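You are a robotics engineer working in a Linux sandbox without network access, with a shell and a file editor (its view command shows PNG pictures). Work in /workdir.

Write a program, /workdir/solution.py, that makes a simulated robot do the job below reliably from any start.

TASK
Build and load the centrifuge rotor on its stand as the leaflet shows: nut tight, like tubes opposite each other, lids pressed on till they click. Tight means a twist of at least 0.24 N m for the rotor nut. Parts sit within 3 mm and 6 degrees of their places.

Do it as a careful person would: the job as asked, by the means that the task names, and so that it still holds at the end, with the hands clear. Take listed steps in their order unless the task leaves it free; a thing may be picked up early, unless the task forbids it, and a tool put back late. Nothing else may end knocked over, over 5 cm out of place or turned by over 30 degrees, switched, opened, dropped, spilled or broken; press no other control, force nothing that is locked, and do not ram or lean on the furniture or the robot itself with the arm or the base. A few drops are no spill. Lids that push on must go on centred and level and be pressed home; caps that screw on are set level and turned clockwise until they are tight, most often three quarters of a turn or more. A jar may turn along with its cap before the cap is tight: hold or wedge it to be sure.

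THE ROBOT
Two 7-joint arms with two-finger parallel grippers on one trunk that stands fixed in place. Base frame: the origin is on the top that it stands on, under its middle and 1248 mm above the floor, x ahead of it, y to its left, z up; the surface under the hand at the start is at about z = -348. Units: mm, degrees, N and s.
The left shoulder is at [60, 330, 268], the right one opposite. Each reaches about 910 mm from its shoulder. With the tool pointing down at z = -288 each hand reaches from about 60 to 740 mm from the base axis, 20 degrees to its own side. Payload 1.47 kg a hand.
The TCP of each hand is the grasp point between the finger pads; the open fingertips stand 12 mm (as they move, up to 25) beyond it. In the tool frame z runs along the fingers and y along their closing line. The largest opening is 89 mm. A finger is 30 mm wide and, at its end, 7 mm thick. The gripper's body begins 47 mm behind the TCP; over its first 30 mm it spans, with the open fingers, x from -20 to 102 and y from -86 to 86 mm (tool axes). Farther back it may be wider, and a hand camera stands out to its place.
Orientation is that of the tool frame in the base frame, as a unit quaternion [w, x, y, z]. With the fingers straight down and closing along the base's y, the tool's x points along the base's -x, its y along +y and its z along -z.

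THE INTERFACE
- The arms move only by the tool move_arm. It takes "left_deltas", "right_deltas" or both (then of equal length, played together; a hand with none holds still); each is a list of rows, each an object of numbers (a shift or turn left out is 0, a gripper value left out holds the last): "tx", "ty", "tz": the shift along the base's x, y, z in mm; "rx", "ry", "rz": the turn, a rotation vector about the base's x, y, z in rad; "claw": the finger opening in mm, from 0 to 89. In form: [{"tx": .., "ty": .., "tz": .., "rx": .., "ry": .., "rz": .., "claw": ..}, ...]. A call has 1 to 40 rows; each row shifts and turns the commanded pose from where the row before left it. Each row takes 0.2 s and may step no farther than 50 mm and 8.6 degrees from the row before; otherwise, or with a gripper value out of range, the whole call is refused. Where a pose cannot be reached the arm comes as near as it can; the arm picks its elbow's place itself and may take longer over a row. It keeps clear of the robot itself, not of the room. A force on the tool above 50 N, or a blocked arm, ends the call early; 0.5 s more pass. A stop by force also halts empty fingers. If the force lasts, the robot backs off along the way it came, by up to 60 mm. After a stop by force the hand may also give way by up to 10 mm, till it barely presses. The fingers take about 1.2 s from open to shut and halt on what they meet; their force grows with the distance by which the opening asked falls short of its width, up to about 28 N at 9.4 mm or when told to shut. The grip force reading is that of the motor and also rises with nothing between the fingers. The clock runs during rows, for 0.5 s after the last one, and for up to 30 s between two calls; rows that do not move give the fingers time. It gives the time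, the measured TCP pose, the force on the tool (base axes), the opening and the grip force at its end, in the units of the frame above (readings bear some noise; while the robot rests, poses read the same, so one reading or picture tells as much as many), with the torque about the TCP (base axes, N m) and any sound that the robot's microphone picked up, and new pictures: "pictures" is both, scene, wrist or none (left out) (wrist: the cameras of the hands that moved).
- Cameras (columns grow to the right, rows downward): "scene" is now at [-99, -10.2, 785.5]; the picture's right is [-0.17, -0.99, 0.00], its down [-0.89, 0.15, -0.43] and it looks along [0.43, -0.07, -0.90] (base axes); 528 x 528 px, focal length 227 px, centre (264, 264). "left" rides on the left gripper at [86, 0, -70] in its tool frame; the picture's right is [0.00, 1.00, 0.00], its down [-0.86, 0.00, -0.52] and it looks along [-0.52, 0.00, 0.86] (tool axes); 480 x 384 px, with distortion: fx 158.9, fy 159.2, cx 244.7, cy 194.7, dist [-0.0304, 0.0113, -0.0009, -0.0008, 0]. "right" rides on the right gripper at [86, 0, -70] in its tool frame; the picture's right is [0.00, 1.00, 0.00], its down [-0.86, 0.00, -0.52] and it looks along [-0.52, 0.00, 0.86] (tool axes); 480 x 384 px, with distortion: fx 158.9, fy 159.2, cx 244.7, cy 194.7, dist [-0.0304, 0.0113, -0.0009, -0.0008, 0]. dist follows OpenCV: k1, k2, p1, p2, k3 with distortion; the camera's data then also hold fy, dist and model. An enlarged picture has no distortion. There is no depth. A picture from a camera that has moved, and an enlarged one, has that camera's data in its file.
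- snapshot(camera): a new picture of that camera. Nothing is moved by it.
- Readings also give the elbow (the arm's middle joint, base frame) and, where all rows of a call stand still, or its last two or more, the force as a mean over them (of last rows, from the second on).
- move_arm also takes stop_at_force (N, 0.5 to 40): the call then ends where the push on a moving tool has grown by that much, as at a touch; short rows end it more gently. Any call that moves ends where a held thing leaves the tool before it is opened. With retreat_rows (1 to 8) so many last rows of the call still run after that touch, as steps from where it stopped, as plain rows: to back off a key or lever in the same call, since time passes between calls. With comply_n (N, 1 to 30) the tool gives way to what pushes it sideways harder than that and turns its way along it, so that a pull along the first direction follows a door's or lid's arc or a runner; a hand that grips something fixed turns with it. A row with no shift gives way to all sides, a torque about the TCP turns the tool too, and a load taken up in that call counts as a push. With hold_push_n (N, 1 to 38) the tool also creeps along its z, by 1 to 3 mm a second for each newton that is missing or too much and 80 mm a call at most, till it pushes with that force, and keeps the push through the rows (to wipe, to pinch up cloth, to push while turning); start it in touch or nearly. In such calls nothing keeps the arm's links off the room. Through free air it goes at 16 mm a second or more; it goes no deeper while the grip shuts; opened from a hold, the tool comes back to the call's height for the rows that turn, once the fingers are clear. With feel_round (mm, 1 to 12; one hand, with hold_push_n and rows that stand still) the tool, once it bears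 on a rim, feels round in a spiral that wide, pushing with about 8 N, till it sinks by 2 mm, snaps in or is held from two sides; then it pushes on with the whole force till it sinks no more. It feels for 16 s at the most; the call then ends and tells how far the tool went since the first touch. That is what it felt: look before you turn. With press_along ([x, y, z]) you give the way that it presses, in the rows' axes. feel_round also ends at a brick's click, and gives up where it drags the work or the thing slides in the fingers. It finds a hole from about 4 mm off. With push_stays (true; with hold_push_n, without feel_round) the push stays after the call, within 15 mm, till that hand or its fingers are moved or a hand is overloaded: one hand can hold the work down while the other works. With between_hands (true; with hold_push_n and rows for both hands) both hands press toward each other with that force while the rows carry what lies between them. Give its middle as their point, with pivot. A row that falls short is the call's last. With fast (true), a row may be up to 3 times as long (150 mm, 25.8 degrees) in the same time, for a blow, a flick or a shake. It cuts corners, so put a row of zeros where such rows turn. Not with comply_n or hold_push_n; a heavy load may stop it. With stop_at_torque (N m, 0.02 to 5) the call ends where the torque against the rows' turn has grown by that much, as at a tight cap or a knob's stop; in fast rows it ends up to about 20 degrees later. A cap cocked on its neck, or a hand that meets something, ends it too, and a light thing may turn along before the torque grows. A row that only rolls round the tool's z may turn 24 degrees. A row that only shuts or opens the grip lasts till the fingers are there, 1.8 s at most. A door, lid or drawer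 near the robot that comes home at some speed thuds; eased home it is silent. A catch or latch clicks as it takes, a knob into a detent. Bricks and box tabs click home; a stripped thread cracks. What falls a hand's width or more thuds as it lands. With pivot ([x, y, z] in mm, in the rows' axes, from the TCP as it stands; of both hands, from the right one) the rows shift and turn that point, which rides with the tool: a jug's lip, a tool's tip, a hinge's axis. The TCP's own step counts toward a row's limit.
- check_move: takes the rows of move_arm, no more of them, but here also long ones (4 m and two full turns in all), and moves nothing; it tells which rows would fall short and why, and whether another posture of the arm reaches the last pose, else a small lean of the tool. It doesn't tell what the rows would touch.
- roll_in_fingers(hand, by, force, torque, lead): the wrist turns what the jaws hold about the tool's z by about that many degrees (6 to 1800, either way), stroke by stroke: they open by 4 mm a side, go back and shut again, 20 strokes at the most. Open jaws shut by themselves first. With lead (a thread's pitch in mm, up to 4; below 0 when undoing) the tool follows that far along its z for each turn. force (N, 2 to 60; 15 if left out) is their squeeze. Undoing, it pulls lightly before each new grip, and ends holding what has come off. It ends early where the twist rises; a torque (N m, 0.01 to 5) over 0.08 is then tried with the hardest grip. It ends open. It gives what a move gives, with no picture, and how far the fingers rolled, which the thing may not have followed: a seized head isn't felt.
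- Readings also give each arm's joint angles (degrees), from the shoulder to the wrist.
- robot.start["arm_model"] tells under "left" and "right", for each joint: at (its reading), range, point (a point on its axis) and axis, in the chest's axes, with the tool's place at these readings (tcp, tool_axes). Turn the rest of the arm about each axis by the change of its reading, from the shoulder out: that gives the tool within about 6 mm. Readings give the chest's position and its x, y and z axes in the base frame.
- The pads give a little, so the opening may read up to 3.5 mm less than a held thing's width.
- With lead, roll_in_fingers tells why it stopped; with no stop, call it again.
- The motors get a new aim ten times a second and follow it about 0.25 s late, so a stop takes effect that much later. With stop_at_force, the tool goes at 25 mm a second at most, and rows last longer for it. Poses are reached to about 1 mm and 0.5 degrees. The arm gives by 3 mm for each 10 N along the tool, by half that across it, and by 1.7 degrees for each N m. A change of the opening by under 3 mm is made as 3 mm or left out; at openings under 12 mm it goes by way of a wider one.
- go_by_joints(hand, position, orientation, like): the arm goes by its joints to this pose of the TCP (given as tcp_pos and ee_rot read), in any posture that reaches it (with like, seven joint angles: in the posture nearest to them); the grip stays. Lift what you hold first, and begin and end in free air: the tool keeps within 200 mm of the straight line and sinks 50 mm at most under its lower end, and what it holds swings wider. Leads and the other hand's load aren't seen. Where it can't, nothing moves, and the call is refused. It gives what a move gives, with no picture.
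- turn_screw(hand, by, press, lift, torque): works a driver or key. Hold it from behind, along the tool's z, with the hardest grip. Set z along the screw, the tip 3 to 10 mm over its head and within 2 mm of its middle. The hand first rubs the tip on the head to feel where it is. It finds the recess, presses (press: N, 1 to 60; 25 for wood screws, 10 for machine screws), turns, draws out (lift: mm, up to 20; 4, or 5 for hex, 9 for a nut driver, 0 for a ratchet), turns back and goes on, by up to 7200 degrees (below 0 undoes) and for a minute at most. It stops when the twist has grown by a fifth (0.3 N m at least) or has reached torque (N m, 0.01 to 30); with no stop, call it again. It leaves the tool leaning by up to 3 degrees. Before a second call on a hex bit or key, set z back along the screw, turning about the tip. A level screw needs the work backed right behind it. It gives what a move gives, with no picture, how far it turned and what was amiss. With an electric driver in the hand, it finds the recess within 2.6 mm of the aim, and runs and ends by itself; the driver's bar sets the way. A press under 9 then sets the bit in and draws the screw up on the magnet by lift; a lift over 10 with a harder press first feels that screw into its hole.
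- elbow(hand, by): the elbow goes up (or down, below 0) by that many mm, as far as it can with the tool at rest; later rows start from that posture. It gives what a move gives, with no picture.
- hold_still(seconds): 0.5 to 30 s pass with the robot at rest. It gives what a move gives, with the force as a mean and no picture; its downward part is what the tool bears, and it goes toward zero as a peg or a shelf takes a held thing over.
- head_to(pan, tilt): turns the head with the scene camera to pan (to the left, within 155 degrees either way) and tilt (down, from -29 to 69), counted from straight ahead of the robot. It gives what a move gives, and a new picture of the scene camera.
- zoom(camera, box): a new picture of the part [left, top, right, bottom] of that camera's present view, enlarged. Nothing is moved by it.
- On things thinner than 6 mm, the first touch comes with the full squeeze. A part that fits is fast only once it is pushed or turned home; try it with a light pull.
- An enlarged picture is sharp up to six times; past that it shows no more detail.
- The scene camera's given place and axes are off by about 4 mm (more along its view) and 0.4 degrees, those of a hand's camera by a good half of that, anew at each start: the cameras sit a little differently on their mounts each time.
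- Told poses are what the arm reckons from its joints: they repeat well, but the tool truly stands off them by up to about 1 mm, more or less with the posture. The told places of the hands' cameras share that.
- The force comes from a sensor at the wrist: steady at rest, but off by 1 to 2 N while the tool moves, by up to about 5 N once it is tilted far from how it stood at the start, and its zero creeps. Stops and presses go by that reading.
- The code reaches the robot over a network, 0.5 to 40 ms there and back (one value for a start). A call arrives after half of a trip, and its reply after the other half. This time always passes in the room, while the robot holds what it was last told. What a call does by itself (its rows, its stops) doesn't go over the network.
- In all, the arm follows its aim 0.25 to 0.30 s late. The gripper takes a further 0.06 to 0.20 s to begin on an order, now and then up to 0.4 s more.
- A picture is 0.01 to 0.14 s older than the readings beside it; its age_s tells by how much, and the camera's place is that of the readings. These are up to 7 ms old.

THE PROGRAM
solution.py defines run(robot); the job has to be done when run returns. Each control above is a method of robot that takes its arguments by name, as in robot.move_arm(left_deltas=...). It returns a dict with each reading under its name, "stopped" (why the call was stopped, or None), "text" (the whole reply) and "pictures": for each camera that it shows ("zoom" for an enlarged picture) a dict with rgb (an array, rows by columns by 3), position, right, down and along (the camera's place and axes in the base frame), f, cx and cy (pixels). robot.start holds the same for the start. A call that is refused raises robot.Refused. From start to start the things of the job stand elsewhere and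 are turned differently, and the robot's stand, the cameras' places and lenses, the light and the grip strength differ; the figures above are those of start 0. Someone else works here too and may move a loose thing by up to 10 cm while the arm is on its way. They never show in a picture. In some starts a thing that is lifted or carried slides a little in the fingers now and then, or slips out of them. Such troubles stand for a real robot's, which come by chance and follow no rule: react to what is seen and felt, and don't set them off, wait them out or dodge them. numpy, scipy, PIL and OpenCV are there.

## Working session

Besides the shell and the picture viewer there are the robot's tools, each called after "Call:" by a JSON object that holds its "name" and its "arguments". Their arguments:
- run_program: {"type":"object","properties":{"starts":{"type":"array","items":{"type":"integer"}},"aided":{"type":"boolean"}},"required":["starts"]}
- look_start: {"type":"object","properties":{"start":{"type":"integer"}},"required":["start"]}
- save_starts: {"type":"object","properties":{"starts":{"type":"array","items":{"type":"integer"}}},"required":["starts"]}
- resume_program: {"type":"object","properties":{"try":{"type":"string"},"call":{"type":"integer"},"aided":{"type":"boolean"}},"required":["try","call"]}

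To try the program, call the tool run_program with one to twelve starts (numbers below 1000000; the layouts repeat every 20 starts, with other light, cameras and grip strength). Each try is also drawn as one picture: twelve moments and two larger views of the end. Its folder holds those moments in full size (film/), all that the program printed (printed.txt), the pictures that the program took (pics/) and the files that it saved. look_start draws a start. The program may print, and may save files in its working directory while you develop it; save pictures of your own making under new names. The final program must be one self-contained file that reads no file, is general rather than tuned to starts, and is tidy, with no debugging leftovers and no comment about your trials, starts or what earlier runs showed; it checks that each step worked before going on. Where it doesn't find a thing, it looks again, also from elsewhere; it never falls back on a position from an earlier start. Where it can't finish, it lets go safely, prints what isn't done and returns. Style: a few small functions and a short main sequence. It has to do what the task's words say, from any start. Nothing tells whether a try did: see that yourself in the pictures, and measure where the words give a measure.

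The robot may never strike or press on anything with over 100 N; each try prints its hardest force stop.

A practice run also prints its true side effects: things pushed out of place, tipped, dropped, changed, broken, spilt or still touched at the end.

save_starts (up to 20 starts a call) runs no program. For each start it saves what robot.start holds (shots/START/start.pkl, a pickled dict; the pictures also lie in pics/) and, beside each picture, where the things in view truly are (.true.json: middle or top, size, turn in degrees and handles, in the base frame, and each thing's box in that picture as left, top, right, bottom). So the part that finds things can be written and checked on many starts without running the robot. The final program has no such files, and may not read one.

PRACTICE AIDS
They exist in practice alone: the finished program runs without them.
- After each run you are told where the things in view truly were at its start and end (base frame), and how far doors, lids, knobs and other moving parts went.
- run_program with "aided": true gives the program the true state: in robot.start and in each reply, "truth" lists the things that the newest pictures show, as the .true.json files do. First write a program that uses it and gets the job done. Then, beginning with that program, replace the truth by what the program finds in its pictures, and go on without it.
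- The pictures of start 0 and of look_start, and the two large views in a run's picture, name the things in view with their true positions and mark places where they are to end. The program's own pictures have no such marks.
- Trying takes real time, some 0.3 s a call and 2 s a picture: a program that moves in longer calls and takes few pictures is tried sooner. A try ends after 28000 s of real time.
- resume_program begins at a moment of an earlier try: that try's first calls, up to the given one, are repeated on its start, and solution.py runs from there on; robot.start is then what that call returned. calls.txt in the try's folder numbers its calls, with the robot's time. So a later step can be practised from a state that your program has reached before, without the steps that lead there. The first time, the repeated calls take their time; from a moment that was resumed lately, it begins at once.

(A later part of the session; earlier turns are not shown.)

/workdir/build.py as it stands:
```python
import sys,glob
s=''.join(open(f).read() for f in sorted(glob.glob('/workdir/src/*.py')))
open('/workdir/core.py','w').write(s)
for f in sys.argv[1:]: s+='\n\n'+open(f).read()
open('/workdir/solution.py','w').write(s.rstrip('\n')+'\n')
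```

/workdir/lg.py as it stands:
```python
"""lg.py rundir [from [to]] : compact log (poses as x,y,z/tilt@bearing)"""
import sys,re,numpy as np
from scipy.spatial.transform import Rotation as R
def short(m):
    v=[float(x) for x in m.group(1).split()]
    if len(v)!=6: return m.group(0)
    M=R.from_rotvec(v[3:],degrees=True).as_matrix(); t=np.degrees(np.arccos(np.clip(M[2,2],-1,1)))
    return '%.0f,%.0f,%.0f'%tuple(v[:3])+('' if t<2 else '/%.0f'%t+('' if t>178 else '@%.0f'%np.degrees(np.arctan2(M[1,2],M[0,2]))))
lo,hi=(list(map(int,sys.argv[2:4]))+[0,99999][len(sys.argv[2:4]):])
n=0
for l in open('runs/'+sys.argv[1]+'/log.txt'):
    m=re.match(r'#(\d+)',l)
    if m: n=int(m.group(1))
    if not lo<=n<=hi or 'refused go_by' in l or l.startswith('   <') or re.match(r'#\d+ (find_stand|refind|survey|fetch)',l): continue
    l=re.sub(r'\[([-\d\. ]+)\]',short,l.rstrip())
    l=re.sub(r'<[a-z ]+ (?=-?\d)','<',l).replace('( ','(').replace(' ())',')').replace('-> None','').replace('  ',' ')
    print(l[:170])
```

```bash
cd /workdir && export OMP_NUM_THREADS=1 OPENBLAS_NUM_THREADS=1; grep -h -o "edge [0-9.]*" runs/032_*/log.txt | cut -d' ' -f2 | tr '\n' ' '; echo; python3 lg.py 032_start206 240 700 | grep -v "suspects\|measure\|look_at_held" | cut -c1-150; cat endpics.py | head -20
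```

```text
512.2 513.8 132.3 131.1 129.9 132.5 131.6 132.0 141.9 135.3 134.1 134.7 134.1 135.4 137.7 131.6 136.4 132.5 126.7 131.7 135.9 134.5 190.0 185.9 
#251 examine (<215,155,-257/180 r0.32>) ()
#264 examine (<585,63,-304 r0.00>) ()
#284 examine (<261,439,-257/180 r0.27>) (<245,381,-346 r0.51> <265,456,-340 r0.42>)
#302 examine (<276,359,-321/90@-100 r0.24>) ()
#323 examine (<186,-4,-345 r0.30>) ()
#337 examine (<269,-51,-345 r0.20>) ()
#360 examine (<487,370,-321/90@90 r0.28>) (<480,358,-346 r0.57> <508,465,-346 r0.61>)
#375 examine (<520,438,-321/90@-90 r0.23>) (<480,358,-346 r0.57>)
#396 examine (<393,-380,-257/180 r0.32>) (<387,-384,-347 r0.62>)
#408 approach (right <521,-309,-345 r0.59> 0,0,97/180) -> <521,-310,-346 r0.50>
#422 lower_into_seat (right [bucket] 586,64,-316) -> short 0.3
== step 3 bucket at call 426
#438 approach (right <607,-95,-345 r0.48> 0,0,97/180) -> <607,-95,-346 r0.58>
#451 lower_into_seat (right [bucket] 444,61,-316) -> short 0.1
== step 4 bucket at call 455
#469 approach (right <387,-384,-347 r0.62> 0,0,97/180) -> <389,-385,-346 r0.51>
#484 lower_into_seat (right [bucket] 512,133,-316) -> short 0.2
== step 5 bucket at call 488
#505 approach (right <193,-383,-346 r0.54> 0,0,101/160@-135) -> <194,-384,-347 r0.48>
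#511 !! the bucket slipped out of the fingers
#531 examine (<497,-525,-321/90@110 r0.27>) (<482,-428,-323/90@-74 r0.54>)
#543 approach (right <482,-428,-323/90@-74 r0.54> 10,0,37/115@-179) -> <482,-430,-322/90@-74 r0.50>
#559 put_down (right 391,-332,-345 ) 
#575 approach (right <391,-332,-345 r1.00> 0,0,97/180) -> <390,-335,-346 r0.59>
#590  move_arm: the right tool went since the first touch: [0.2, -0.3, -4.0]
#590 lower_into_seat (right [bucket] 515,-9,-316) -> short -1.5
== step 6 slim adapter at call 595
#607 approach (right <361,163,-346 r0.44> 0,0,110/180) -> <360,162,-346 r0.54>
#620 lower_into_seat (right [slim adapter] 586,64,-312) -> short 0.9
== step 7 slim adapter at call 624
#641 approach (left <634,409,-346 r0.50> 0,0,110/180) -> <633,408,-348 r0.62>
#655 lower_into_seat (left [slim adapter] 443,62,-315) -> short 0.9
== step 8 wide adapter at call 659
#673 approach (left <245,381,-346 r0.51> 0,0,110/180) -> <244,382,-348 r0.58>
#688 lower_into_seat (left [wide adapter] 514,135,-315) -> short 0.4
== step 9 wide adapter at call 692
import sys,glob,cv2,numpy as np
ims=[]
for d in sorted(glob.glob(f'runs/{sys.argv[1]}_*')):
    f=sorted(glob.glob(d+'/pics/*_zoom.png'),key=lambda f:int(f.split('/')[-1].split('_')[0]))
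    im=cv2.imread(f[int(sys.argv[2])]); im=(255*(im/255.)**0.7).astype(np.uint8); im=cv2.resize(im,(400,320),interpolation=cv2.INTER_AREA)
    cv2.putText(im,d.split('start')[1],(4,16),0,.6,(0,255,255),2); ims.append(im)
ims+=[0*ims[0]]*(-len(ims)%4)
cv2.imwrite('view/m.png',np.vstack([np.hstack(ims[i:i+4]) for i in range(0,len(ims),4)]))
```

```bash
cd /workdir && python3 build.py && cp solution.py final_v2.py && md5sum solution.py && diff final_v1.py solution.py | grep '^[<>]' | cut -c1-125; python3 -m pyflakes solution.py 2>&1 | head -3; grep -n "open(\|truth\|pickle" solution.py
```

```text
6b0dd31f2e143e620b031adcb3f9a515  solution.py
<             part = likeliest(self.rated(shape, part.pose @ turn(Z, a)) for a in np.arange(0, shape.symmetry, 2.5))
<             pivot = part.pose @ shift(z=shape.height / 2)
<             return self.rated(shape, self.fit(shape, part.pose, (1, 1, 1, 0, 0, 2), pivot))
>             return self.spun(shape, part.pose, shape.symmetry / 2)
>     def spun(self, shape, pose, reach):
>         """The best fit of a shape that may be turned about its axis by up to `reach` either way."""
>         pose = likeliest(self.rated(shape, pose @ turn(Z, a)) for a in np.arange(-reach, reach, 2.5)).pose
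>         return self.rated(shape, self.fit(shape, pose, (1, 1, 1, 0, 0, 2), pose @ shift(z=shape.height / 2)))
> 
> SHELF_RISE = 348
>     def overhang(self, tools, rise=SHELF_RISE):
>         """How far the open hand must back away from the shelf to rise that far; 0 if none of it is underneath."""
>         centres, radii = hand_spheres(tools, OPEN)
>         below = self.shelf_top - centres[..., 2]
>         passing = (below > -radii) & (below < radii + rise + 60)
>         return (passing * (radii + 10 - self.free_side * (centres[..., 0] - self.edge))).max(-1).clip(0)
> 
<         out, found = x + room.free_side * max(30 - room.depth(pose), 0), [joints]
>         out, found = x + room.free_side * max(30 - room.depth(pose), room.overhang(pose, clear - z)), [joints]
<         """Goes through the postures by the joints; where a leg is refused, in shorter legs and at last straight."""
>         """Goes through the postures by the joints; where a leg is refused, in shorter legs and at last straight.
> 
>         Under the shelf it goes slowly and stops at a touch.
>         """
>             if self.room.overhang(pose):
>                 self.glide(pose, stop_at_force=8)
>                 continue
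<                     return self.glide(end)
>                     return self.glide(end, stop_at_force=8)
>         poses = [pose for pose in poses if not self.room.overhang(pose)]
>         if not poses:
>             raise Setback(f"the {self.side} hand has no room to look at {point.round()}")
< SHELF_RISE = 348
> LOOK_TURNS = np.array([0, 20, -20, 45, -45, 90, -90, 135, -135])
> def true_up(scene, sighted, stand):
>     """Corrects the head camera's aim by where the stand really is, unless it has been moved since it was sighted."""
>     eye = scene.told[:3, 3]
>     told, real = (unit(pose[:3, 3] - eye) for pose in (sighted, stand))
>     if angle(told, real) < 1.3:
>         scene.pose = at(turn(unit(np.cross(told, real)), angle(told, real)) @ scene.told, eye)
> 
> 
>         sighted = self.stand
>                 true_up(self.scene, sighted, self.stand)
>     def on_rotor(self, part):
>         return apart(part.pose, self.stand) < 95
> 
<         return [spot for spot in spots if apart(spot.pose, self.stand) > 95 and self.room.in_the_open(spot)]
>         return [spot for spot in spots if not self.on_rotor(spot) and self.room.in_the_open(spot)]
<             turns = bearing(suspect.pose[:3, 2]) + end - self.room.outward + np.array([0, 20, -20, 45, -45, 90, -90])
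>             turns = bearing(suspect.pose[:3, 2]) + end - self.room.outward + LOOK_TURNS
<             if sum(fit.rating for fit in fits) > LIKELY * len(views):
>             ratings = [fit.rating for fit in fits] + [0] * (len(views) - len(fits))
>             if (min(ratings) if self.on_rotor(suspect) else np.mean(ratings)) > LIKELY:
<     def search(self, shape):
<         """Looks farther and farther round the hand's place till no part of the shape is unaccounted for."""
>     def search(self, shape, seat):
>         """Looks round the hand's place, in the seat, and then farther off till every part of the shape is known."""
>             suspects = []
<                 for suspect in [s for s in suspects if all(np.linalg.norm(s.pose - o.pose) > 12 for o in examined)][:2]:
<                     if len(self.known(shape)) < self.missing(shape):
<                         examined.append(suspect)
<                         self.examine(suspect)
>             suspects = [s for s in suspects if all(np.linalg.norm(s.pose - other.pose) > 12 for other in examined)][:2]
>             for suspect in suspects + [Part(shape, shift(z=12) @ seat)] * (site is here):
>                 if len(self.known(shape)) < self.missing(shape):
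>                     examined.append(suspect)
>                     self.examine(suspect)
>     dislike += place.room.overhang(tools, CLEAR_HEIGHT).clip(max=40) / 2
<         if place.room.depth(part.pose) < 40:
>         if place.room.depth(part.pose) < 70:
<         arm.held = Part(shape, inverse(arm.pose) @ fits[shares.argmax()], shares.max())
>         seen = view.rated(shape, fits[shares.argmax()])
>         if shape is BUCKET and (spun := view.spun(shape, seen.pose, 30)).evidence > 1.04 * seen.evidence:
>             seen = spun
>         arm.held = Part(shape, inverse(arm.pose) @ seen.pose, shares.max())
<     return arm.pose[2, 3] - tool[2, 3] < step.proud + slack
>     return arm.pose[2, 3] - tool[2, 3] < step.proud + slack and apart(arm.pose, tool) < 6.5
<     """Brings a part to the step's seat, or a fallen one nearer to being upright."""
<     place.search(step.shape)
<     arm = fetch(place, place.known(step.shape), step)
>     """Brings a part to the step's seat, or a fallen one nearer to being upright. One left on the rotor goes first."""
>     place.search(step.shape, place.active.stand @ step.seat)
>     parts = place.known(step.shape)
>     arm = fetch(place, [part for part in parts if place.on_rotor(part)] or parts, step)
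<         except Setback as setback:
>         except (Setback, place.active.robot.Refused) as setback:
python3.13: No module named pyflakes
577:    def in_the_open(self, part):
1055:        return [spot for spot in spots if not self.on_rotor(spot) and self.room.in_the_open(spot)]
1101:        return self.room.in_the_open(part) and not any(view.covers(other, part) for other in self.known(*KIT))
```

Call:
{"name": "run_program", "arguments": {"starts": [300,301,302,303,304,305,306,307,308,309,310,311]}}

```text
start 300: the program ran to its end; ended at 1240 s after 788 calls; force stops 0; side effects: none; picture: runs/033_start300/film.png
truly, at the start (base frame, mm): rotor stand middle [415.0, -56.0, -284.0], turned 84.0 degrees; rotor yoke middle [387.0, -281.0, -334.0], turned 97.0 degrees; rotor bucket middle [459.0, -458.0, -304.0], turned -177.0 degrees; wide bore adapter middle [453.0, 238.0, -300.0], turned -165.0 degrees; wide culture tube middle [256.0, 280.0, -290.0], turned -38.0 degrees; rotor bucket middle [340.0, -445.0, -304.0], turned 60.0 degrees; slim bore adapter middle [351.0, 75.0, -300.0], turned 170.0 degrees; slim culture tube middle [376.0, 355.0, -283.0], turned 90.0 degrees; rotor bucket middle [588.0, -275.0, -304.0], turned 78.0 degrees; wide bore adapter middle [376.0, 146.0, -300.0], turned -7.0 degrees; wide culture tube middle [567.0, 405.0, -290.0], turned 161.0 degrees; rotor bucket middle [241.0, -471.0, -304.0], turned -164.0 degrees; slim bore adapter middle [364.0, 282.0, -300.0], turned -20.0 degrees; slim culture tube middle [264.0, 355.0, -283.0], turned 90.0 degrees; rotor nut middle [621.0, -382.0, -338.0], turned -141.0 degrees; bucket lid middle [566.0, 48.0, -321.0], turned -149.0 degrees
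truly, at the end (base frame, mm): rotor stand middle [415.0, -56.0, -284.0], turned 84.0 degrees; rotor yoke middle [415.0, -56.0, -250.0], turned 175.0 degrees; rotor bucket middle [486.0, -63.0, -274.0], turned -5.0 degrees; wide bore adapter middle [409.0, -127.0, -266.0], turned 160.0 degrees; wide culture tube middle [418.0, 16.0, -251.0], turned -27.0 degrees; rotor bucket middle [409.0, -128.0, -274.0], turned 85.0 degrees; slim bore adapter middle [344.0, -50.0, -266.0], turned -165.0 degrees; slim culture tube middle [344.0, -50.0, -249.0], turned 24.0 degrees; rotor bucket middle [343.0, -50.0, -274.0], turned -5.0 degrees; wide bore adapter middle [419.0, 16.0, -266.0], turned -12.0 degrees; wide culture tube middle [409.0, -127.0, -252.0], turned 126.0 degrees; rotor bucket middle [419.0, 16.0, -274.0], turned 85.0 degrees; slim bore adapter middle [486.0, -63.0, -266.0], turned -69.0 degrees; slim culture tube middle [486.0, -62.0, -250.0], turned 177.0 degrees; rotor nut middle [415.0, -56.0, -226.0], turned -95.0 degrees; bucket lid middle [409.0, -128.0, -209.0], turned -170.0 degrees
Trying again: the yoke slipped out of the fingers.

start 301: the program ran to its end; ended at 1382 s after 861 calls; force stops 0; side effects: none; picture: runs/033_start301/film.png
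truly, at the start (base frame, mm): rotor stand middle [186.0, -1.0, 64.0], turned -83.0 degrees; rotor yoke middle [257.0, 210.0, 14.0], turned -90.0 degrees; wide bore adapter middle [237.0, -336.0, 48.0], turned -176.0 degrees; wide culture tube middle [217.0, -488.0, 58.0], turned 121.0 degrees; rotor bucket middle [111.0, 225.0, 44.0], turned -119.0 degrees; slim bore adapter middle [122.0, -228.0, 48.0], turned 61.0 degrees; slim culture tube middle [274.0, -405.0, 65.0], turned -90.0 degrees; rotor bucket middle [370.0, 365.0, 44.0], turned 170.0 degrees; wide bore adapter middle [365.0, -329.0, 48.0], turned 27.0 degrees; wide culture tube middle [297.0, -492.0, 58.0], turned 29.0 degrees; rotor bucket middle [247.0, 407.0, 44.0], turned 5.0 degrees; slim bore adapter middle [457.0, -285.0, 48.0], turned -53.0 degrees; slim culture tube middle [386.0, -405.0, 65.0], turned -90.0 degrees; rotor nut middle [349.0, 480.0, 10.0], turned -111.0 degrees; bucket lid middle [138.0, -149.0, 27.0], turned -75.0 degrees; bucket lid middle [208.0, -243.0, 27.0], turned 111.0 degrees
truly, at the end (base frame, mm): rotor stand middle [186.0, -1.0, 64.0], turned -83.0 degrees; rotor yoke middle [186.0, -1.0, 98.0], turned -84.0 degrees; rotor bucket middle [178.0, 70.0, 74.0], turned 97.0 degrees; wide bore adapter middle [193.0, -73.0, 82.0], turned -108.0 degrees; wide culture tube middle [193.0, -73.0, 97.0], turned -173.0 degrees; rotor bucket middle [193.0, -73.0, 74.0], turned -84.0 degrees; slim bore adapter middle [257.0, 6.0, 82.0], turned 68.0 degrees; slim culture tube middle [114.0, -9.0, 99.0], turned -53.0 degrees; rotor bucket middle [257.0, 6.0, 74.0], turned -173.0 degrees; wide bore adapter middle [178.0, 70.0, 82.0], turned 154.0 degrees; wide culture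 tube middle [177.0, 70.0, 97.0], turned -174.0 degrees; rotor bucket middle [114.0, -8.0, 74.0], turned 6.0 degrees; slim bore adapter middle [114.0, -9.0, 82.0], turned 134.0 degrees; slim culture tube middle [257.0, 6.0, 98.0], turned 7.0 degrees; rotor nut middle [186.0, -1.0, 122.0], turned 111.0 degrees; bucket lid middle [178.0, 70.0, 139.0], turned -3.0 degrees
Trying again: the bucket is turned.
Trying again: the lid is not where it was.

start 302: the program ran to its end; ended at 618 s after 473 calls; force stops 0; side effects: none; picture: runs/033_start302/film.png
truly, at the start (base frame, mm): rotor stand middle [412.0, -74.0, -284.0], turned -1.0 degrees; rotor yoke middle [471.0, -303.0, -334.0], turned 99.0 degrees; rotor bucket middle [340.0, -499.0, -304.0], turned 87.0 degrees; wide bore adapter middle [440.0, 75.0, -300.0], turned 160.0 degrees; rotor bucket middle [641.0, -429.0, -304.0], turned 61.0 degrees; slim bore adapter middle [364.0, 238.0, -300.0], turned 91.0 degrees; slim culture tube middle [364.0, 344.0, -283.0], turned 84.0 degrees; rotor bucket middle [456.0, -498.0, -304.0], turned -67.0 degrees; wide bore adapter middle [281.0, 244.0, -300.0], turned 32.0 degrees; wide culture tube middle [364.0, 432.0, -290.0], turned -96.0 degrees; slim bore adapter middle [485.0, 171.0, -300.0], turned -66.0 degrees; slim culture tube middle [253.0, 356.0, -283.0], turned 84.0 degrees; bucket lid middle [521.0, 81.0, -321.0], turned -34.0 degrees; bucket lid middle [585.0, 398.0, -321.0], turned 170.0 degrees; bucket lid middle [637.0, 166.0, -321.0], turned -40.0 degrees; bucket lid middle [354.0, 112.0, -321.0], turned 95.0 degrees
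truly, at the end (base frame, mm): rotor stand middle [412.0, -74.0, -284.0], turned -1.0 degrees; rotor yoke middle [413.0, -74.0, -250.0], turned 89.0 degrees; rotor bucket middle [340.0, -499.0, -304.0], turned 87.0 degrees; wide bore adapter middle [440.0, 75.0, -300.0], turned 160.0 degrees; rotor bucket middle [641.0, -429.0, -304.0], turned 61.0 degrees; slim bore adapter middle [364.0, 238.0, -300.0], turned 91.0 degrees; slim culture tube middle [364.0, 344.0, -283.0], turned 84.0 degrees; rotor bucket middle [456.0, -498.0, -304.0], turned -67.0 degrees; wide bore adapter middle [281.0, 244.0, -300.0], turned 32.0 degrees; wide culture tube middle [364.0, 432.0, -290.0], turned -96.0 degrees; rotor bucket middle [230.0, -488.0, -304.0], turned 131.0 degrees; slim bore adapter middle [485.0, 171.0, -300.0], turned -66.0 degrees; slim culture tube middle [253.0, 356.0, -283.0], turned 84.0 degrees; rotor nut middle [347.0, -342.0, -338.0], turned 121.0 degrees; bucket lid middle [521.0, 81.0, -321.0], turned -34.0 degrees; bucket lid middle [585.0, 398.0, -321.0], turned 170.0 degrees
Trying again: the nut slipped out of the fingers.
Trying again: the nut is out of reach.
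Trying again: the nut is out of reach.
Trying again: the nut is out of reach.
Trying again: the nut is out of reach.
Trying again: the nut is out of reach.
Trying again: the nut is out of reach.
Trying again: the nut is out of reach.
Trying again: the nut is out of reach.
Trying again: the nut is out of reach.
Trying again: the nut is out of reach.
Trying again: the nut is out of reach.
Trying again: the nut is out of reach.
Trying again: the nut is out of reach.
Not finished: the nut could not be put in its place. Still to be put on the rotor: nut, bucket, bucket, bucket, bucket, slim adapter, slim adapter, wide adapter, wide adapter, slim tube, slim tube, wide tube, wide tube, lid, lid, lid, lid.

start 303: the program ran to its end; ended at 1145 s after 748 calls; force stops 0; side effects: none; picture: runs/033_start303/film.png
truly, at the start (base frame, mm): rotor stand middle [393.0, -50.0, -284.0], turned 90.0 degrees; rotor yoke middle [526.0, -256.0, -334.0], turned -12.0 degrees; rotor bucket middle [382.0, -408.0, -304.0], turned -178.0 degrees; wide bore adapter middle [590.0, 341.0, -300.0], turned 99.0 degrees; wide culture tube middle [290.0, 282.0, -290.0], turned 145.0 degrees; rotor bucket middle [219.0, -518.0, -304.0], turned 143.0 degrees; slim culture tube middle [376.0, 355.0, -283.0], turned 90.0 degrees; rotor bucket middle [461.0, -549.0, -304.0], turned 111.0 degrees; wide bore adapter middle [295.0, 199.0, -300.0], turned 71.0 degrees; wide culture tube middle [405.0, 77.0, -290.0], turned 59.0 degrees; rotor bucket middle [245.0, -410.0, -304.0], turned 80.0 degrees; slim bore adapter middle [574.0, 430.0, -300.0], turned 65.0 degrees; slim culture tube middle [264.0, 355.0, -283.0], turned 90.0 degrees; rotor nut middle [632.0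, -400.0, -338.0], turned -53.0 degrees; bucket lid middle [570.0, 86.0, -321.0], turned -93.0 degrees; bucket lid middle [386.0, 174.0, -321.0], turned -43.0 degrees
truly, at the end (base frame, mm): rotor stand middle [393.0, -50.0, -284.0], turned 90.0 degrees; rotor yoke middle [393.0, -50.0, -250.0], turned 0.0 degrees; rotor bucket middle [466.0, -50.0, -274.0], turned 0.0 degrees; wide bore adapter middle [392.0, 22.0, -266.0], turned 26.0 degrees; wide culture tube middle [393.0, -121.0, -251.0], turned 146.0 degrees; rotor bucket middle [392.0, 23.0, -274.0], turned -90.0 degrees; slim culture tube middle [466.0, -48.0, -249.0], turned 45.0 degrees; rotor bucket middle [321.0, -50.0, -274.0], turned -180.0 degrees; wide bore adapter middle [394.0, -121.0, -266.0], turned 72.0 degrees; wide culture tube middle [392.0, 22.0, -252.0], turned 74.0 degrees; rotor bucket middle [394.0, -121.0, -274.0], turned 91.0 degrees; slim bore adapter middle [466.0, -49.0, -266.0], turned 5.0 degrees; rotor nut middle [393.0, -50.0, -226.0], turned -5.0 degrees; bucket lid middle [466.0, -50.0, -209.0], turned -108.0 degrees; bucket lid middle [392.0, 23.0, -209.0], turned -57.0 degrees; bucket lid middle [321.0, -50.0, -209.0], turned -118.0 degrees

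start 304: the program ran to its end; ended at 1238 s after 798 calls; force stops 0; side effects: none; picture: runs/033_start304/film.png
truly, at the start (base frame, mm): rotor stand middle [381.0, 48.0, -284.0], turned 89.0 degrees; rotor yoke middle [388.0, -161.0, -334.0], turned 90.0 degrees; rotor bucket middle [558.0, -171.0, -304.0], turned -95.0 degrees; wide bore adapter middle [418.0, 542.0, -300.0], turned -20.0 degrees; wide culture tube middle [532.0, 285.0, -290.0], turned 177.0 degrees; rotor bucket middle [569.0, -361.0, -304.0], turned 177.0 degrees; slim bore adapter middle [530.0, 435.0, -300.0], turned 8.0 degrees; slim culture tube middle [376.0, 452.0, -283.0], turned 96.0 degrees; rotor bucket middle [213.0, -455.0, -304.0], turned 89.0 degrees; wide bore adapter middle [436.0, 209.0, -300.0], turned -3.0 degrees; wide culture tube middle [329.0, 343.0, -290.0], turned 121.0 degrees; rotor bucket middle [334.0, -416.0, -304.0], turned -170.0 degrees; rotor nut middle [354.0, -289.0, -338.0], turned 130.0 degrees; bucket lid middle [322.0, 212.0, -321.0], turned -53.0 degrees; bucket lid middle [562.0, -40.0, -321.0], turned 27.0 degrees; bucket lid middle [301.0, 540.0, -321.0], turned 110.0 degrees
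truly, at the end (base frame, mm): rotor stand middle [381.0, 48.0, -284.0], turned 89.0 degrees; rotor yoke middle [381.0, 49.0, -250.0], turned 179.0 degrees; rotor bucket middle [309.0, 48.0, -274.0], turned -1.0 degrees; wide bore adapter middle [385.0, 120.0, -266.0], turned -80.0 degrees; wide culture tube middle [379.0, -22.0, -252.0], turned 130.0 degrees; rotor bucket middle [379.0, -23.0, -274.0], turned 89.0 degrees; slim bore adapter middle [309.0, 48.0, -266.0], turned -24.0 degrees; slim culture tube middle [308.0, 48.0, -250.0], turned 34.0 degrees; rotor bucket middle [384.0, 120.0, -274.0], turned 89.0 degrees; wide bore adapter middle [379.0, -22.0, -266.0], turned -34.0 degrees; wide culture tube middle [384.0, 121.0, -252.0], turned 89.0 degrees; rotor bucket middle [453.0, 47.0, -274.0], turned -1.0 degrees; slim bore adapter middle [452.0, 48.0, -266.0], turned -113.0 degrees; slim culture tube middle [452.0, 48.0, -249.0], turned -26.0 degrees; rotor nut middle [381.0, 48.0, -226.0], turned 142.0 degrees; bucket lid middle [309.0, 48.0, -210.0], turned -85.0 degrees
Trying again: the slim adapter slipped out of the fingers.

start 305: the program ran to its end; ended at 1297 s after 818 calls; force stops 0; side effects: none; picture: runs/033_start305/film.png
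truly, at the start (base frame, mm): rotor stand middle [384.0, 34.0, -284.0], turned 90.0 degrees; rotor yoke middle [385.0, -160.0, -334.0], turned 86.0 degrees; rotor bucket middle [447.0, -427.0, -304.0], turned -41.0 degrees; wide bore adapter middle [485.0, 541.0, -300.0], turned 176.0 degrees; wide culture tube middle [294.0, 524.0, -290.0], turned -24.0 degrees; rotor bucket middle [211.0, -230.0, -304.0], turned 3.0 degrees; slim bore adapter middle [585.0, 428.0, -300.0], turned 129.0 degrees; slim culture tube middle [376.0, 455.0, -283.0], turned 90.0 degrees; rotor bucket middle [272.0, -445.0, -304.0], turned -18.0 degrees; wide bore adapter middle [356.0, 237.0, -300.0], turned -84.0 degrees; wide culture tube middle [566.0, 538.0, -290.0], turned -126.0 degrees; rotor bucket middle [319.0, -329.0, -304.0], turned -95.0 degrees; slim bore adapter middle [485.0, 365.0, -300.0], turned -5.0 degrees; slim culture tube middle [264.0, 455.0, -283.0], turned 90.0 degrees; rotor nut middle [529.0, -185.0, -338.0], turned -112.0 degrees; bucket lid middle [600.0, -79.0, -321.0], turned -86.0 degrees
truly, at the end (base frame, mm): rotor stand middle [384.0, 34.0, -284.0], turned 90.0 degrees; rotor yoke middle [384.0, 34.0, -250.0], turned 91.0 degrees; rotor bucket middle [384.0, 106.0, -274.0], turned -89.0 degrees; wide bore adapter middle [455.0, 34.0, -266.0], turned 100.0 degrees; wide culture tube middle [455.0, 34.0, -251.0], turned -128.0 degrees; rotor bucket middle [456.0, 34.0, -274.0], turned 1.0 degrees; slim bore adapter middle [384.0, -38.0, -266.0], turned 70.0 degrees; slim culture tube middle [383.0, 105.0, -250.0], turned 30.0 degrees; rotor bucket middle [385.0, -38.0, -274.0], turned 91.0 degrees; wide bore adapter middle [313.0, 30.0, -266.0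], turned -119.0 degrees; wide culture tube middle [313.0, 30.0, -252.0], turned 160.0 degrees; rotor bucket middle [312.0, 31.0, -274.0], turned 1.0 degrees; slim bore adapter middle [383.0, 105.0, -266.0], turned -68.0 degrees; slim culture tube middle [384.0, -38.0, -249.0], turned -56.0 degrees; rotor nut middle [384.0, 34.0, -226.0], turned -75.0 degrees; bucket lid middle [312.0, 31.0, -209.0], turned -42.0 degrees
Trying again: the bucket is not where it was.
Trying again: the bucket is not where it was.

start 306: the program ran to its end; ended at 1190 s after 758 calls; force stops 0; side effects: none; picture: runs/033_start306/film.png
truly, at the start (base frame, mm): rotor stand middle [514.0, 63.0, -284.0], turned 91.0 degrees; rotor yoke middle [382.0, -134.0, -334.0], turned 92.0 degrees; rotor bucket middle [607.0, -95.0, -304.0], turned 83.0 degrees; wide culture tube middle [480.0, 358.0, -290.0], turned 138.0 degrees; rotor bucket middle [388.0, -384.0, -304.0], turned 163.0 degrees; slim bore adapter middle [633.0, 408.0, -300.0], turned -170.0 degrees; slim culture tube middle [376.0, 455.0, -283.0], turned 90.0 degrees; rotor bucket middle [521.0, -309.0, -304.0], turned 119.0 degrees; wide bore adapter middle [244.0, 382.0, -300.0], turned -71.0 degrees; wide culture tube middle [507.0, 465.0, -290.0], turned 127.0 degrees; slim bore adapter middle [360.0, 162.0, -300.0], turned 48.0 degrees; slim culture tube middle [264.0, 455.0, -283.0], turned 90.0 degrees; rotor nut middle [553.0, -410.0, -338.0], turned -136.0 degrees; bucket lid middle [460.0, 266.0, -321.0], turned 165.0 degrees; bucket lid middle [669.0, 177.0, -321.0], turned -14.0 degrees; bucket lid middle [357.0, 249.0, -321.0], turned 103.0 degrees
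truly, at the end (base frame, mm): rotor stand middle [514.0, 63.0, -284.0], turned 91.0 degrees; rotor yoke middle [514.0, 63.0, -250.0], turned 91.0 degrees; rotor bucket middle [586.0, 66.0, -274.0], turned -179.0 degrees; wide bore adapter middle [517.0, -9.0, -266.0], turned -14.0 degrees; wide culture tube middle [515.0, 136.0, -252.0], turned 109.0 degrees; rotor bucket middle [515.0, 136.0, -274.0], turned 91.0 degrees; slim bore adapter middle [442.0, 62.0, -266.0], turned 148.0 degrees; slim culture tube middle [586.0, 66.0, -250.0], turned 76.0 degrees; rotor bucket middle [442.0, 62.0, -274.0], turned -179.0 degrees; wide bore adapter middle [515.0, 136.0, -266.0], turned -175.0 degrees; wide culture tube middle [517.0, -8.0, -252.0], turned 69.0 degrees; rotor bucket middle [518.0, -9.0, -274.0], turned 91.0 degrees; slim bore adapter middle [586.0, 66.0, -266.0], turned 32.0 degrees; slim culture tube middle [441.0, 62.0, -250.0], turned -29.0 degrees; rotor nut middle [514.0, 63.0, -226.0], turned -93.0 degrees; bucket lid middle [586.0, 66.0, -209.0], turned 137.0 degrees
Trying again: the left hand was stopped: stopped in row 3 (left hand): the force on the tool changed by as much as was asked; the commanded pose now lies on the row's line, as far along as the tool got.

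start 307: the program ran to its end; ended at 1210 s after 770 calls; force stops 0; side effects: none; picture: runs/033_start307/film.png
truly, at the start (base frame, mm): rotor stand middle [486.0, -35.0, -284.0], turned -92.0 degrees; rotor yoke middle [392.0, -280.0, -334.0], turned 90.0 degrees; rotor bucket middle [634.0, -291.0, -304.0], turned 58.0 degrees; wide bore adapter middle [354.0, 288.0, -300.0], turned -107.0 degrees; wide culture tube middle [419.0, 446.0, -290.0], turned 50.0 degrees; rotor bucket middle [547.0, -447.0, -304.0], turned -127.0 degrees; slim bore adapter middle [533.0, 308.0, -300.0], turned -126.0 degrees; slim culture tube middle [369.0, 396.0, -283.0], turned 99.0 degrees; rotor bucket middle [369.0, -429.0, -304.0], turned 45.0 degrees; wide bore adapter middle [342.0, 199.0, -300.0], turned 0.0 degrees; wide culture tube middle [617.0, 118.0, -290.0], turned -121.0 degrees; rotor bucket middle [269.0, -516.0, -304.0], turned -170.0 degrees; slim bore adapter middle [267.0, 298.0, -300.0], turned 54.0 degrees; slim culture tube middle [258.0, 378.0, -283.0], turned 99.0 degrees; rotor nut middle [556.0, -307.0, -338.0], turned 10.0 degrees; bucket lid middle [328.0, -90.0, -321.0], turned -62.0 degrees
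truly, at the end (base frame, mm): rotor stand middle [486.0, -35.0, -284.0], turned -92.0 degrees; rotor yoke middle [486.0, -35.0, -250.0], turned 88.0 degrees; rotor bucket middle [491.0, 37.0, -274.0], turned 88.0 degrees; wide bore adapter middle [558.0, -38.0, -266.0], turned -140.0 degrees; wide culture tube middle [558.0, -37.0, -252.0], turned 3.0 degrees; rotor bucket middle [487.0, -107.0, -274.0], turned -92.0 degrees; slim bore adapter middle [490.0, 37.0, -266.0], turned -163.0 degrees; slim culture tube middle [490.0, 37.0, -250.0], turned 53.0 degrees; rotor bucket middle [415.0, -32.0, -274.0], turned 178.0 degrees; wide bore adapter middle [415.0, -32.0, -266.0], turned -18.0 degrees; wide culture tube middle [414.0, -32.0, -251.0], turned -152.0 degrees; rotor bucket middle [558.0, -37.0, -274.0], turned -2.0 degrees; slim bore adapter middle [487.0, -107.0, -266.0], turned 164.0 degrees; slim culture tube middle [487.0, -107.0, -250.0], turned -47.0 degrees; rotor nut middle [486.0, -35.0, -226.0], turned 35.0 degrees; bucket lid middle [491.0, 37.0, -209.0], turned -53.0 degrees
Trying again: the nut slipped out of the fingers.
Trying again: the slim adapter slipped out of the fingers.

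start 308: the program ran to its end; ended at 1142 s after 706 calls; force stops 0; side effects: none; picture: runs/033_start308/film.png
truly, at the start (base frame, mm): rotor stand middle [467.0, 49.0, -284.0], turned -3.0 degrees; rotor yoke middle [392.0, -148.0, -334.0], turned 90.0 degrees; rotor bucket middle [505.0, -293.0, -304.0], turned 88.0 degrees; wide bore adapter middle [424.0, 378.0, -300.0], turned -179.0 degrees; wide culture tube middle [417.0, 320.0, -290.0], turned -99.0 degrees; rotor bucket middle [259.0, -444.0, -304.0], turned -125.0 degrees; slim bore adapter middle [515.0, 278.0, -300.0], turned 86.0 degrees; slim culture tube middle [371.0, 464.0, -283.0], turned 89.0 degrees; rotor bucket middle [415.0, -328.0, -304.0], turned -27.0 degrees; wide bore adapter middle [356.0, 542.0, -300.0], turned -140.0 degrees; wide culture tube middle [231.0, 335.0, -290.0], turned -99.0 degrees; rotor bucket middle [315.0, -330.0, -304.0], turned 171.0 degrees; slim bore adapter middle [336.0, 217.0, -300.0], turned 166.0 degrees; slim culture tube middle [259.0, 466.0, -283.0], turned 89.0 degrees; rotor nut middle [202.0, -275.0, -338.0], turned -149.0 degrees; bucket lid middle [421.0, 233.0, -321.0], turned -3.0 degrees
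truly, at the end (base frame, mm): rotor stand middle [467.0, 49.0, -284.0], turned -3.0 degrees; rotor yoke middle [467.0, 49.0, -250.0], turned 87.0 degrees; rotor bucket middle [538.0, 44.0, -274.0], turned 177.0 degrees; wide bore adapter middle [424.0, 378.0, -300.0], turned -179.0 degrees; wide culture tube middle [417.0, 320.0, -290.0], turned -99.0 degrees; rotor bucket middle [463.0, -22.0, -274.0], turned 87.0 degrees; slim bore adapter middle [538.0, 44.0, -266.0], turned 39.0 degrees; slim culture tube middle [371.0, 464.0, -283.0], turned 89.0 degrees; rotor bucket middle [395.0, 54.0, -274.0], turned -3.0 degrees; wide bore adapter middle [356.0, 542.0, -300.0], turned -140.0 degrees; wide culture tube middle [231.0, 335.0, -290.0], turned -99.0 degrees; rotor bucket middle [470.0, 121.0, -274.0], turned 87.0 degrees; slim bore adapter middle [149.0, -191.0, -328.0], turned -108.0 degrees; slim culture tube middle [259.0, 466.0, -283.0], turned 89.0 degrees; rotor nut middle [467.0, 49.0, -226.0], turned -99.0 degrees; bucket lid middle [421.0, 233.0, -321.0], turned -3.0 degrees
urned.
Trying again: the bucket is turned.
Trying again: the slim adapter slipped out of the fingers.
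Trying again: the slim adapter slipped out of the fingers.
Trying again: the right hand was stopped: stopped in row 1 (right hand): the force on the tool changed by as much as was asked; the commanded pose now lies on the row's line, as far along as the tool got.
Trying again: the right hand was stopped: stopped in row 1 (right hand): the force on the tool changed by as much as was asked; the commanded pose now lies on the row's line, as far along as the tool got.
Trying again: the right hand was stopped: stopped in row 1 (right hand): the force on the tool changed by as much as was asked; the commanded pose now lies on the row's line, as far along as the tool got.
Trying again: the right hand was stopped: stopped in row 2 (right hand): the force on the tool changed by as much as was asked; the commanded pose now lies on the row's line, as far along as the tool got.
Trying again: the right hand was stopped: stopped in row 3 (right hand): the force on the tool changed by as much as was asked; the commanded pose now lies on the row's line, as far along as the tool got.
Trying again: the right hand was stopped: stopped in row 3 (right hand): the force on the tool changed by as much as was asked; the commanded pose now lies on the row's line, as far along as the tool got.
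Trying again: the right hand was stopped: stopped in row 3 (right hand): the force on the tool changed by as much as was asked; the commanded pose now lies on the row's line, as far along as the tool got.
Trying again: the right hand was stopped: stopped in row 1 (right hand): the force on the tool changed by as much as was asked; the commanded pose now lies on the row's line, as far along as the tool got.
Trying again: something is in the way of the fingers at the slim adapter.
Trying again: something is in the way of the fingers at the slim adapter.
Trying again: the right hand was stopped: stopped in row 3 (right hand): the force on the tool changed by as much as was asked; the commanded pose now lies on the row's line, as far along as the tool got.
Trying again: something is in the way of the fingers at the slim adapter.
Trying again: something is in the way of the fingers at the slim adapter.
Not finished: the slim adapter could not be put in its place. Still to be put on the rotor: slim adapter, wide adapter, wide adapter, slim tube, slim tube, wide tube, wide tube, lid, lid, lid, lid.

start 309: the program ran to its end; ended at 1172 s after 757 calls; force stops 0; side effects: none; picture: runs/033_start309/film.png
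truly, at the start (base frame, mm): rotor stand middle [392.0, -54.0, -284.0], turned 92.0 degrees; rotor yoke middle [635.0, -190.0, -334.0], turned -74.0 degrees; rotor bucket middle [207.0, -312.0, -304.0], turned -75.0 degrees; wide bore adapter middle [365.0, 118.0, -300.0], turned 97.0 degrees; wide culture tube middle [394.0, 445.0, -290.0], turned 30.0 degrees; rotor bucket middle [365.0, -409.0, -304.0], turned -161.0 degrees; slim bore adapter middle [225.0, 427.0, -300.0], turned -170.0 degrees; slim culture tube middle [368.0, 351.0, -283.0], turned 85.0 degrees; rotor bucket middle [231.0, -428.0, -304.0], turned 140.0 degrees; wide bore adapter middle [434.0, 225.0, -300.0], turned -20.0 degrees; wide culture tube middle [312.0, 355.0, -285.0], turned 85.0 degrees; rotor bucket middle [449.0, -361.0, -304.0], turned 21.0 degrees; slim bore adapter middle [201.0, 253.0, -300.0], turned 137.0 degrees; slim culture tube middle [257.0, 360.0, -283.0], turned 85.0 degrees; rotor nut middle [306.0, -553.0, -338.0], turned 4.0 degrees; bucket lid middle [437.0, 95.0, -321.0], turned 93.0 degrees
truly, at the end (base frame, mm): rotor stand middle [392.0, -54.0, -284.0], turned 91.0 degrees; rotor yoke middle [392.0, -55.0, -250.0], turned -89.0 degrees; rotor bucket middle [464.0, -54.0, -274.0], turned 1.0 degrees; wide bore adapter middle [464.0, -54.0, -266.0], turned 84.0 degrees; wide culture tube middle [320.0, -57.0, -252.0], turned -44.0 degrees; rotor bucket middle [393.0, -126.0, -274.0], turned -89.0 degrees; slim bore adapter middle [391.0, 18.0, -266.0], turned 159.0 degrees; slim culture tube middle [390.0, 18.0, -250.0], turned 43.0 degrees; rotor bucket middle [320.0, -58.0, -274.0], turned -179.0 degrees; wide bore adapter middle [320.0, -58.0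, -266.0], turned -80.0 degrees; wide culture tube middle [465.0, -54.0, -251.0], turned 41.0 degrees; rotor bucket middle [391.0, 17.0, -274.0], turned 91.0 degrees; slim bore adapter middle [394.0, -126.0, -266.0], turned 152.0 degrees; slim culture tube middle [393.0, -126.0, -250.0], turned -34.0 degrees; rotor nut middle [392.0, -54.0, -226.0], turned 85.0 degrees; bucket lid middle [464.0, -54.0, -209.0], turned 108.0 degrees

start 310: the program ran to its end; ended at 1215 s after 785 calls; force stops 0; side effects: none; picture: runs/033_start310/film.png
truly, at the start (base frame, mm): rotor stand middle [390.0, -62.0, -284.0], turned 84.0 degrees; rotor yoke middle [393.0, -260.0, -334.0], turned 90.0 degrees; rotor bucket middle [305.0, -391.0, -304.0], turned -86.0 degrees; wide bore adapter middle [328.0, 189.0, -300.0], turned 74.0 degrees; wide culture tube middle [429.0, 292.0, -290.0], turned -158.0 degrees; rotor bucket middle [511.0, -539.0, -304.0], turned 136.0 degrees; slim bore adapter middle [417.0, 190.0, -300.0], turned 123.0 degrees; slim culture tube middle [376.0, 355.0, -283.0], turned 90.0 degrees; rotor bucket middle [437.0, -414.0, -304.0], turned 171.0 degrees; wide bore adapter middle [420.0, 115.0, -300.0], turned -147.0 degrees; wide culture tube middle [254.0, 277.0, -290.0], turned 93.0 degrees; rotor bucket middle [199.0, -495.0, -304.0], turned 71.0 degrees; slim bore adapter middle [366.0, 287.0, -300.0], turned -76.0 degrees; slim culture tube middle [264.0, 355.0, -283.0], turned 90.0 degrees; rotor nut middle [572.0, -323.0, -338.0], turned -54.0 degrees; bucket lid middle [565.0, 217.0, -321.0], turned -33.0 degrees
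truly, at the end (base frame, mm): rotor stand middle [390.0, -62.0, -284.0], turned 84.0 degrees; rotor yoke middle [390.0, -62.0, -250.0], turned 174.0 degrees; rotor bucket middle [462.0, -70.0, -274.0], turned -6.0 degrees; wide bore adapter middle [398.0, 9.0, -266.0], turned 54.0 degrees; wide culture tube middle [383.0, -134.0, -252.0], turned -179.0 degrees; rotor bucket middle [383.0, -134.0, -274.0], turned 84.0 degrees; slim bore adapter middle [318.0, -55.0, -266.0], turned 116.0 degrees; slim culture tube middle [318.0, -55.0, -250.0], turned 23.0 degrees; rotor bucket middle [318.0, -55.0, -274.0], turned -6.0 degrees; wide bore adapter middle [383.0, -135.0, -266.0], turned -168.0 degrees; wide culture tube middle [399.0, 9.0, -252.0], turned 117.0 degrees; rotor bucket middle [398.0, 9.0, -274.0], turned 84.0 degrees; slim bore adapter middle [462.0, -70.0, -266.0], turned -143.0 degrees; slim culture tube middle [461.0, -69.0, -250.0], turned 173.0 degrees; rotor nut middle [390.0, -62.0, -226.0], turned -32.0 degrees; bucket lid middle [383.0, -134.0, -209.0], turned -70.0 degrees
Trying again: the bucket is not where it was.

start 311: the program ran to its end; ended at 1224 s after 784 calls; force stops 0; side effects: none; picture: runs/033_start311/film.png
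truly, at the start (base frame, mm): rotor stand middle [389.0, -61.0, -284.0], turned 87.0 degrees; rotor yoke middle [391.0, -270.0, -334.0], turned 98.0 degrees; rotor bucket middle [598.0, -268.0, -304.0], turned -58.0 degrees; wide bore adapter middle [641.0, 367.0, -300.0], turned -117.0 degrees; wide culture tube middle [362.0, 428.0, -290.0], turned -133.0 degrees; rotor bucket middle [412.0, -433.0, -304.0], turned 120.0 degrees; slim bore adapter middle [438.0, 175.0, -300.0], turned -153.0 degrees; slim culture tube middle [376.0, 355.0, -283.0], turned 90.0 degrees; rotor bucket middle [248.0, -440.0, -304.0], turned 96.0 degrees; wide bore adapter middle [278.0, 431.0, -300.0], turned 143.0 degrees; wide culture tube middle [336.0, 123.0, -290.0], turned 177.0 degrees; slim bore adapter middle [575.0, 292.0, -300.0], turned -47.0 degrees; slim culture tube middle [264.0, 355.0, -283.0], turned 90.0 degrees; rotor nut middle [555.0, -515.0, -338.0], turned 155.0 degrees; bucket lid middle [552.0, -52.0, -321.0], turned -148.0 degrees; bucket lid middle [325.0, 232.0, -321.0], turned 70.0 degrees
truly, at the end (base frame, mm): rotor stand middle [389.0, -61.0, -284.0], turned 87.0 degrees; rotor yoke middle [389.0, -61.0, -250.0], turned 87.0 degrees; rotor bucket middle [392.0, 11.0, -274.0], turned -93.0 degrees; wide bore adapter middle [317.0, -58.0, -266.0], turned -179.0 degrees; wide culture tube middle [460.0, -64.0, -252.0], turned 166.0 degrees; rotor bucket middle [387.0, -134.0, -274.0], turned 87.0 degrees; slim bore adapter middle [392.0, 11.0, -266.0], turned -170.0 degrees; slim culture tube middle [391.0, 11.0, -250.0], turned 28.0 degrees; rotor bucket middle [317.0, -58.0, -274.0], turned -3.0 degrees; wide bore adapter middle [461.0,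 -64.0, -266.0], turned 2.0 degrees; wide culture tube middle [318.0, -58.0, -251.0], turned 145.0 degrees; rotor bucket middle [461.0, -64.0, -274.0], turned -3.0 degrees; slim bore adapter middle [386.0, -133.0, -266.0], turned -108.0 degrees; slim culture tube middle [386.0, -133.0, -250.0], turned -66.0 degrees; rotor nut middle [389.0, -61.0, -226.0], turned -151.0 degrees; bucket lid middle [317.0, -58.0, -209.0], turned -165.0 degrees
Trying again: the lid is not where it was.
```

```bash
cd /workdir; ls; md5sum solution.py final_v2.py; wc -l src/*.py solution.py; ls runs | tail -20
```

```text
base.py
build.py
chk.py
core.py
core_old.py
dev
dl.py
ed.py
endpics.py
fake.py
final_v1.py
final_v2.py
held.pkl
kin.py
lg.py
meas.py
mk.sh
mk_held.py
mont.py
pics
runs
shots
show.py
slides.py
solution.py
spin.pkl
src
src_v1
src_v2
src_v3
start0
t.py
t_b.py
t_b2.py
t_b3.py
t_b4.py
t_b5.py
t_b6.py
t_big.py
t_cal.py
t_cal2.py
t_close.py
t_col.py
t_det.py
t_det2.py
t_dims.py
t_edge.py
t_edge2.py
t_end.py
t_flip.py
t_gap.py
t_held.py
t_lie.py
t_obs.py
t_plan.py
t_ref.py
t_route.py
t_scene.py
t_seat.py
t_sim.py
t_slips.py
t_spin.py
t_spin2.py
t_spin_data.py
t_stray.py
t_yaw.py
view
6b0dd31f2e143e620b031adcb3f9a515  solution.py
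6b0dd31f2e143e620b031adcb3f9a515  final_v2.py
    91 src/a_geometry.py
   437 src/b_view.py
   354 src/d_arm.py
   293 src/e_bench.py
   402 src/f_job.py
  1577 solution.py
  3154 total
032_start209
032_start211
032_start214
032_start215
032_start216
032_start217
032_start218
032_start219
033_start300
033_start301
033_start302
033_start303
033_start304
033_start305
033_start306
033_start307
033_start308
033_start309
033_start310
033_start311
```

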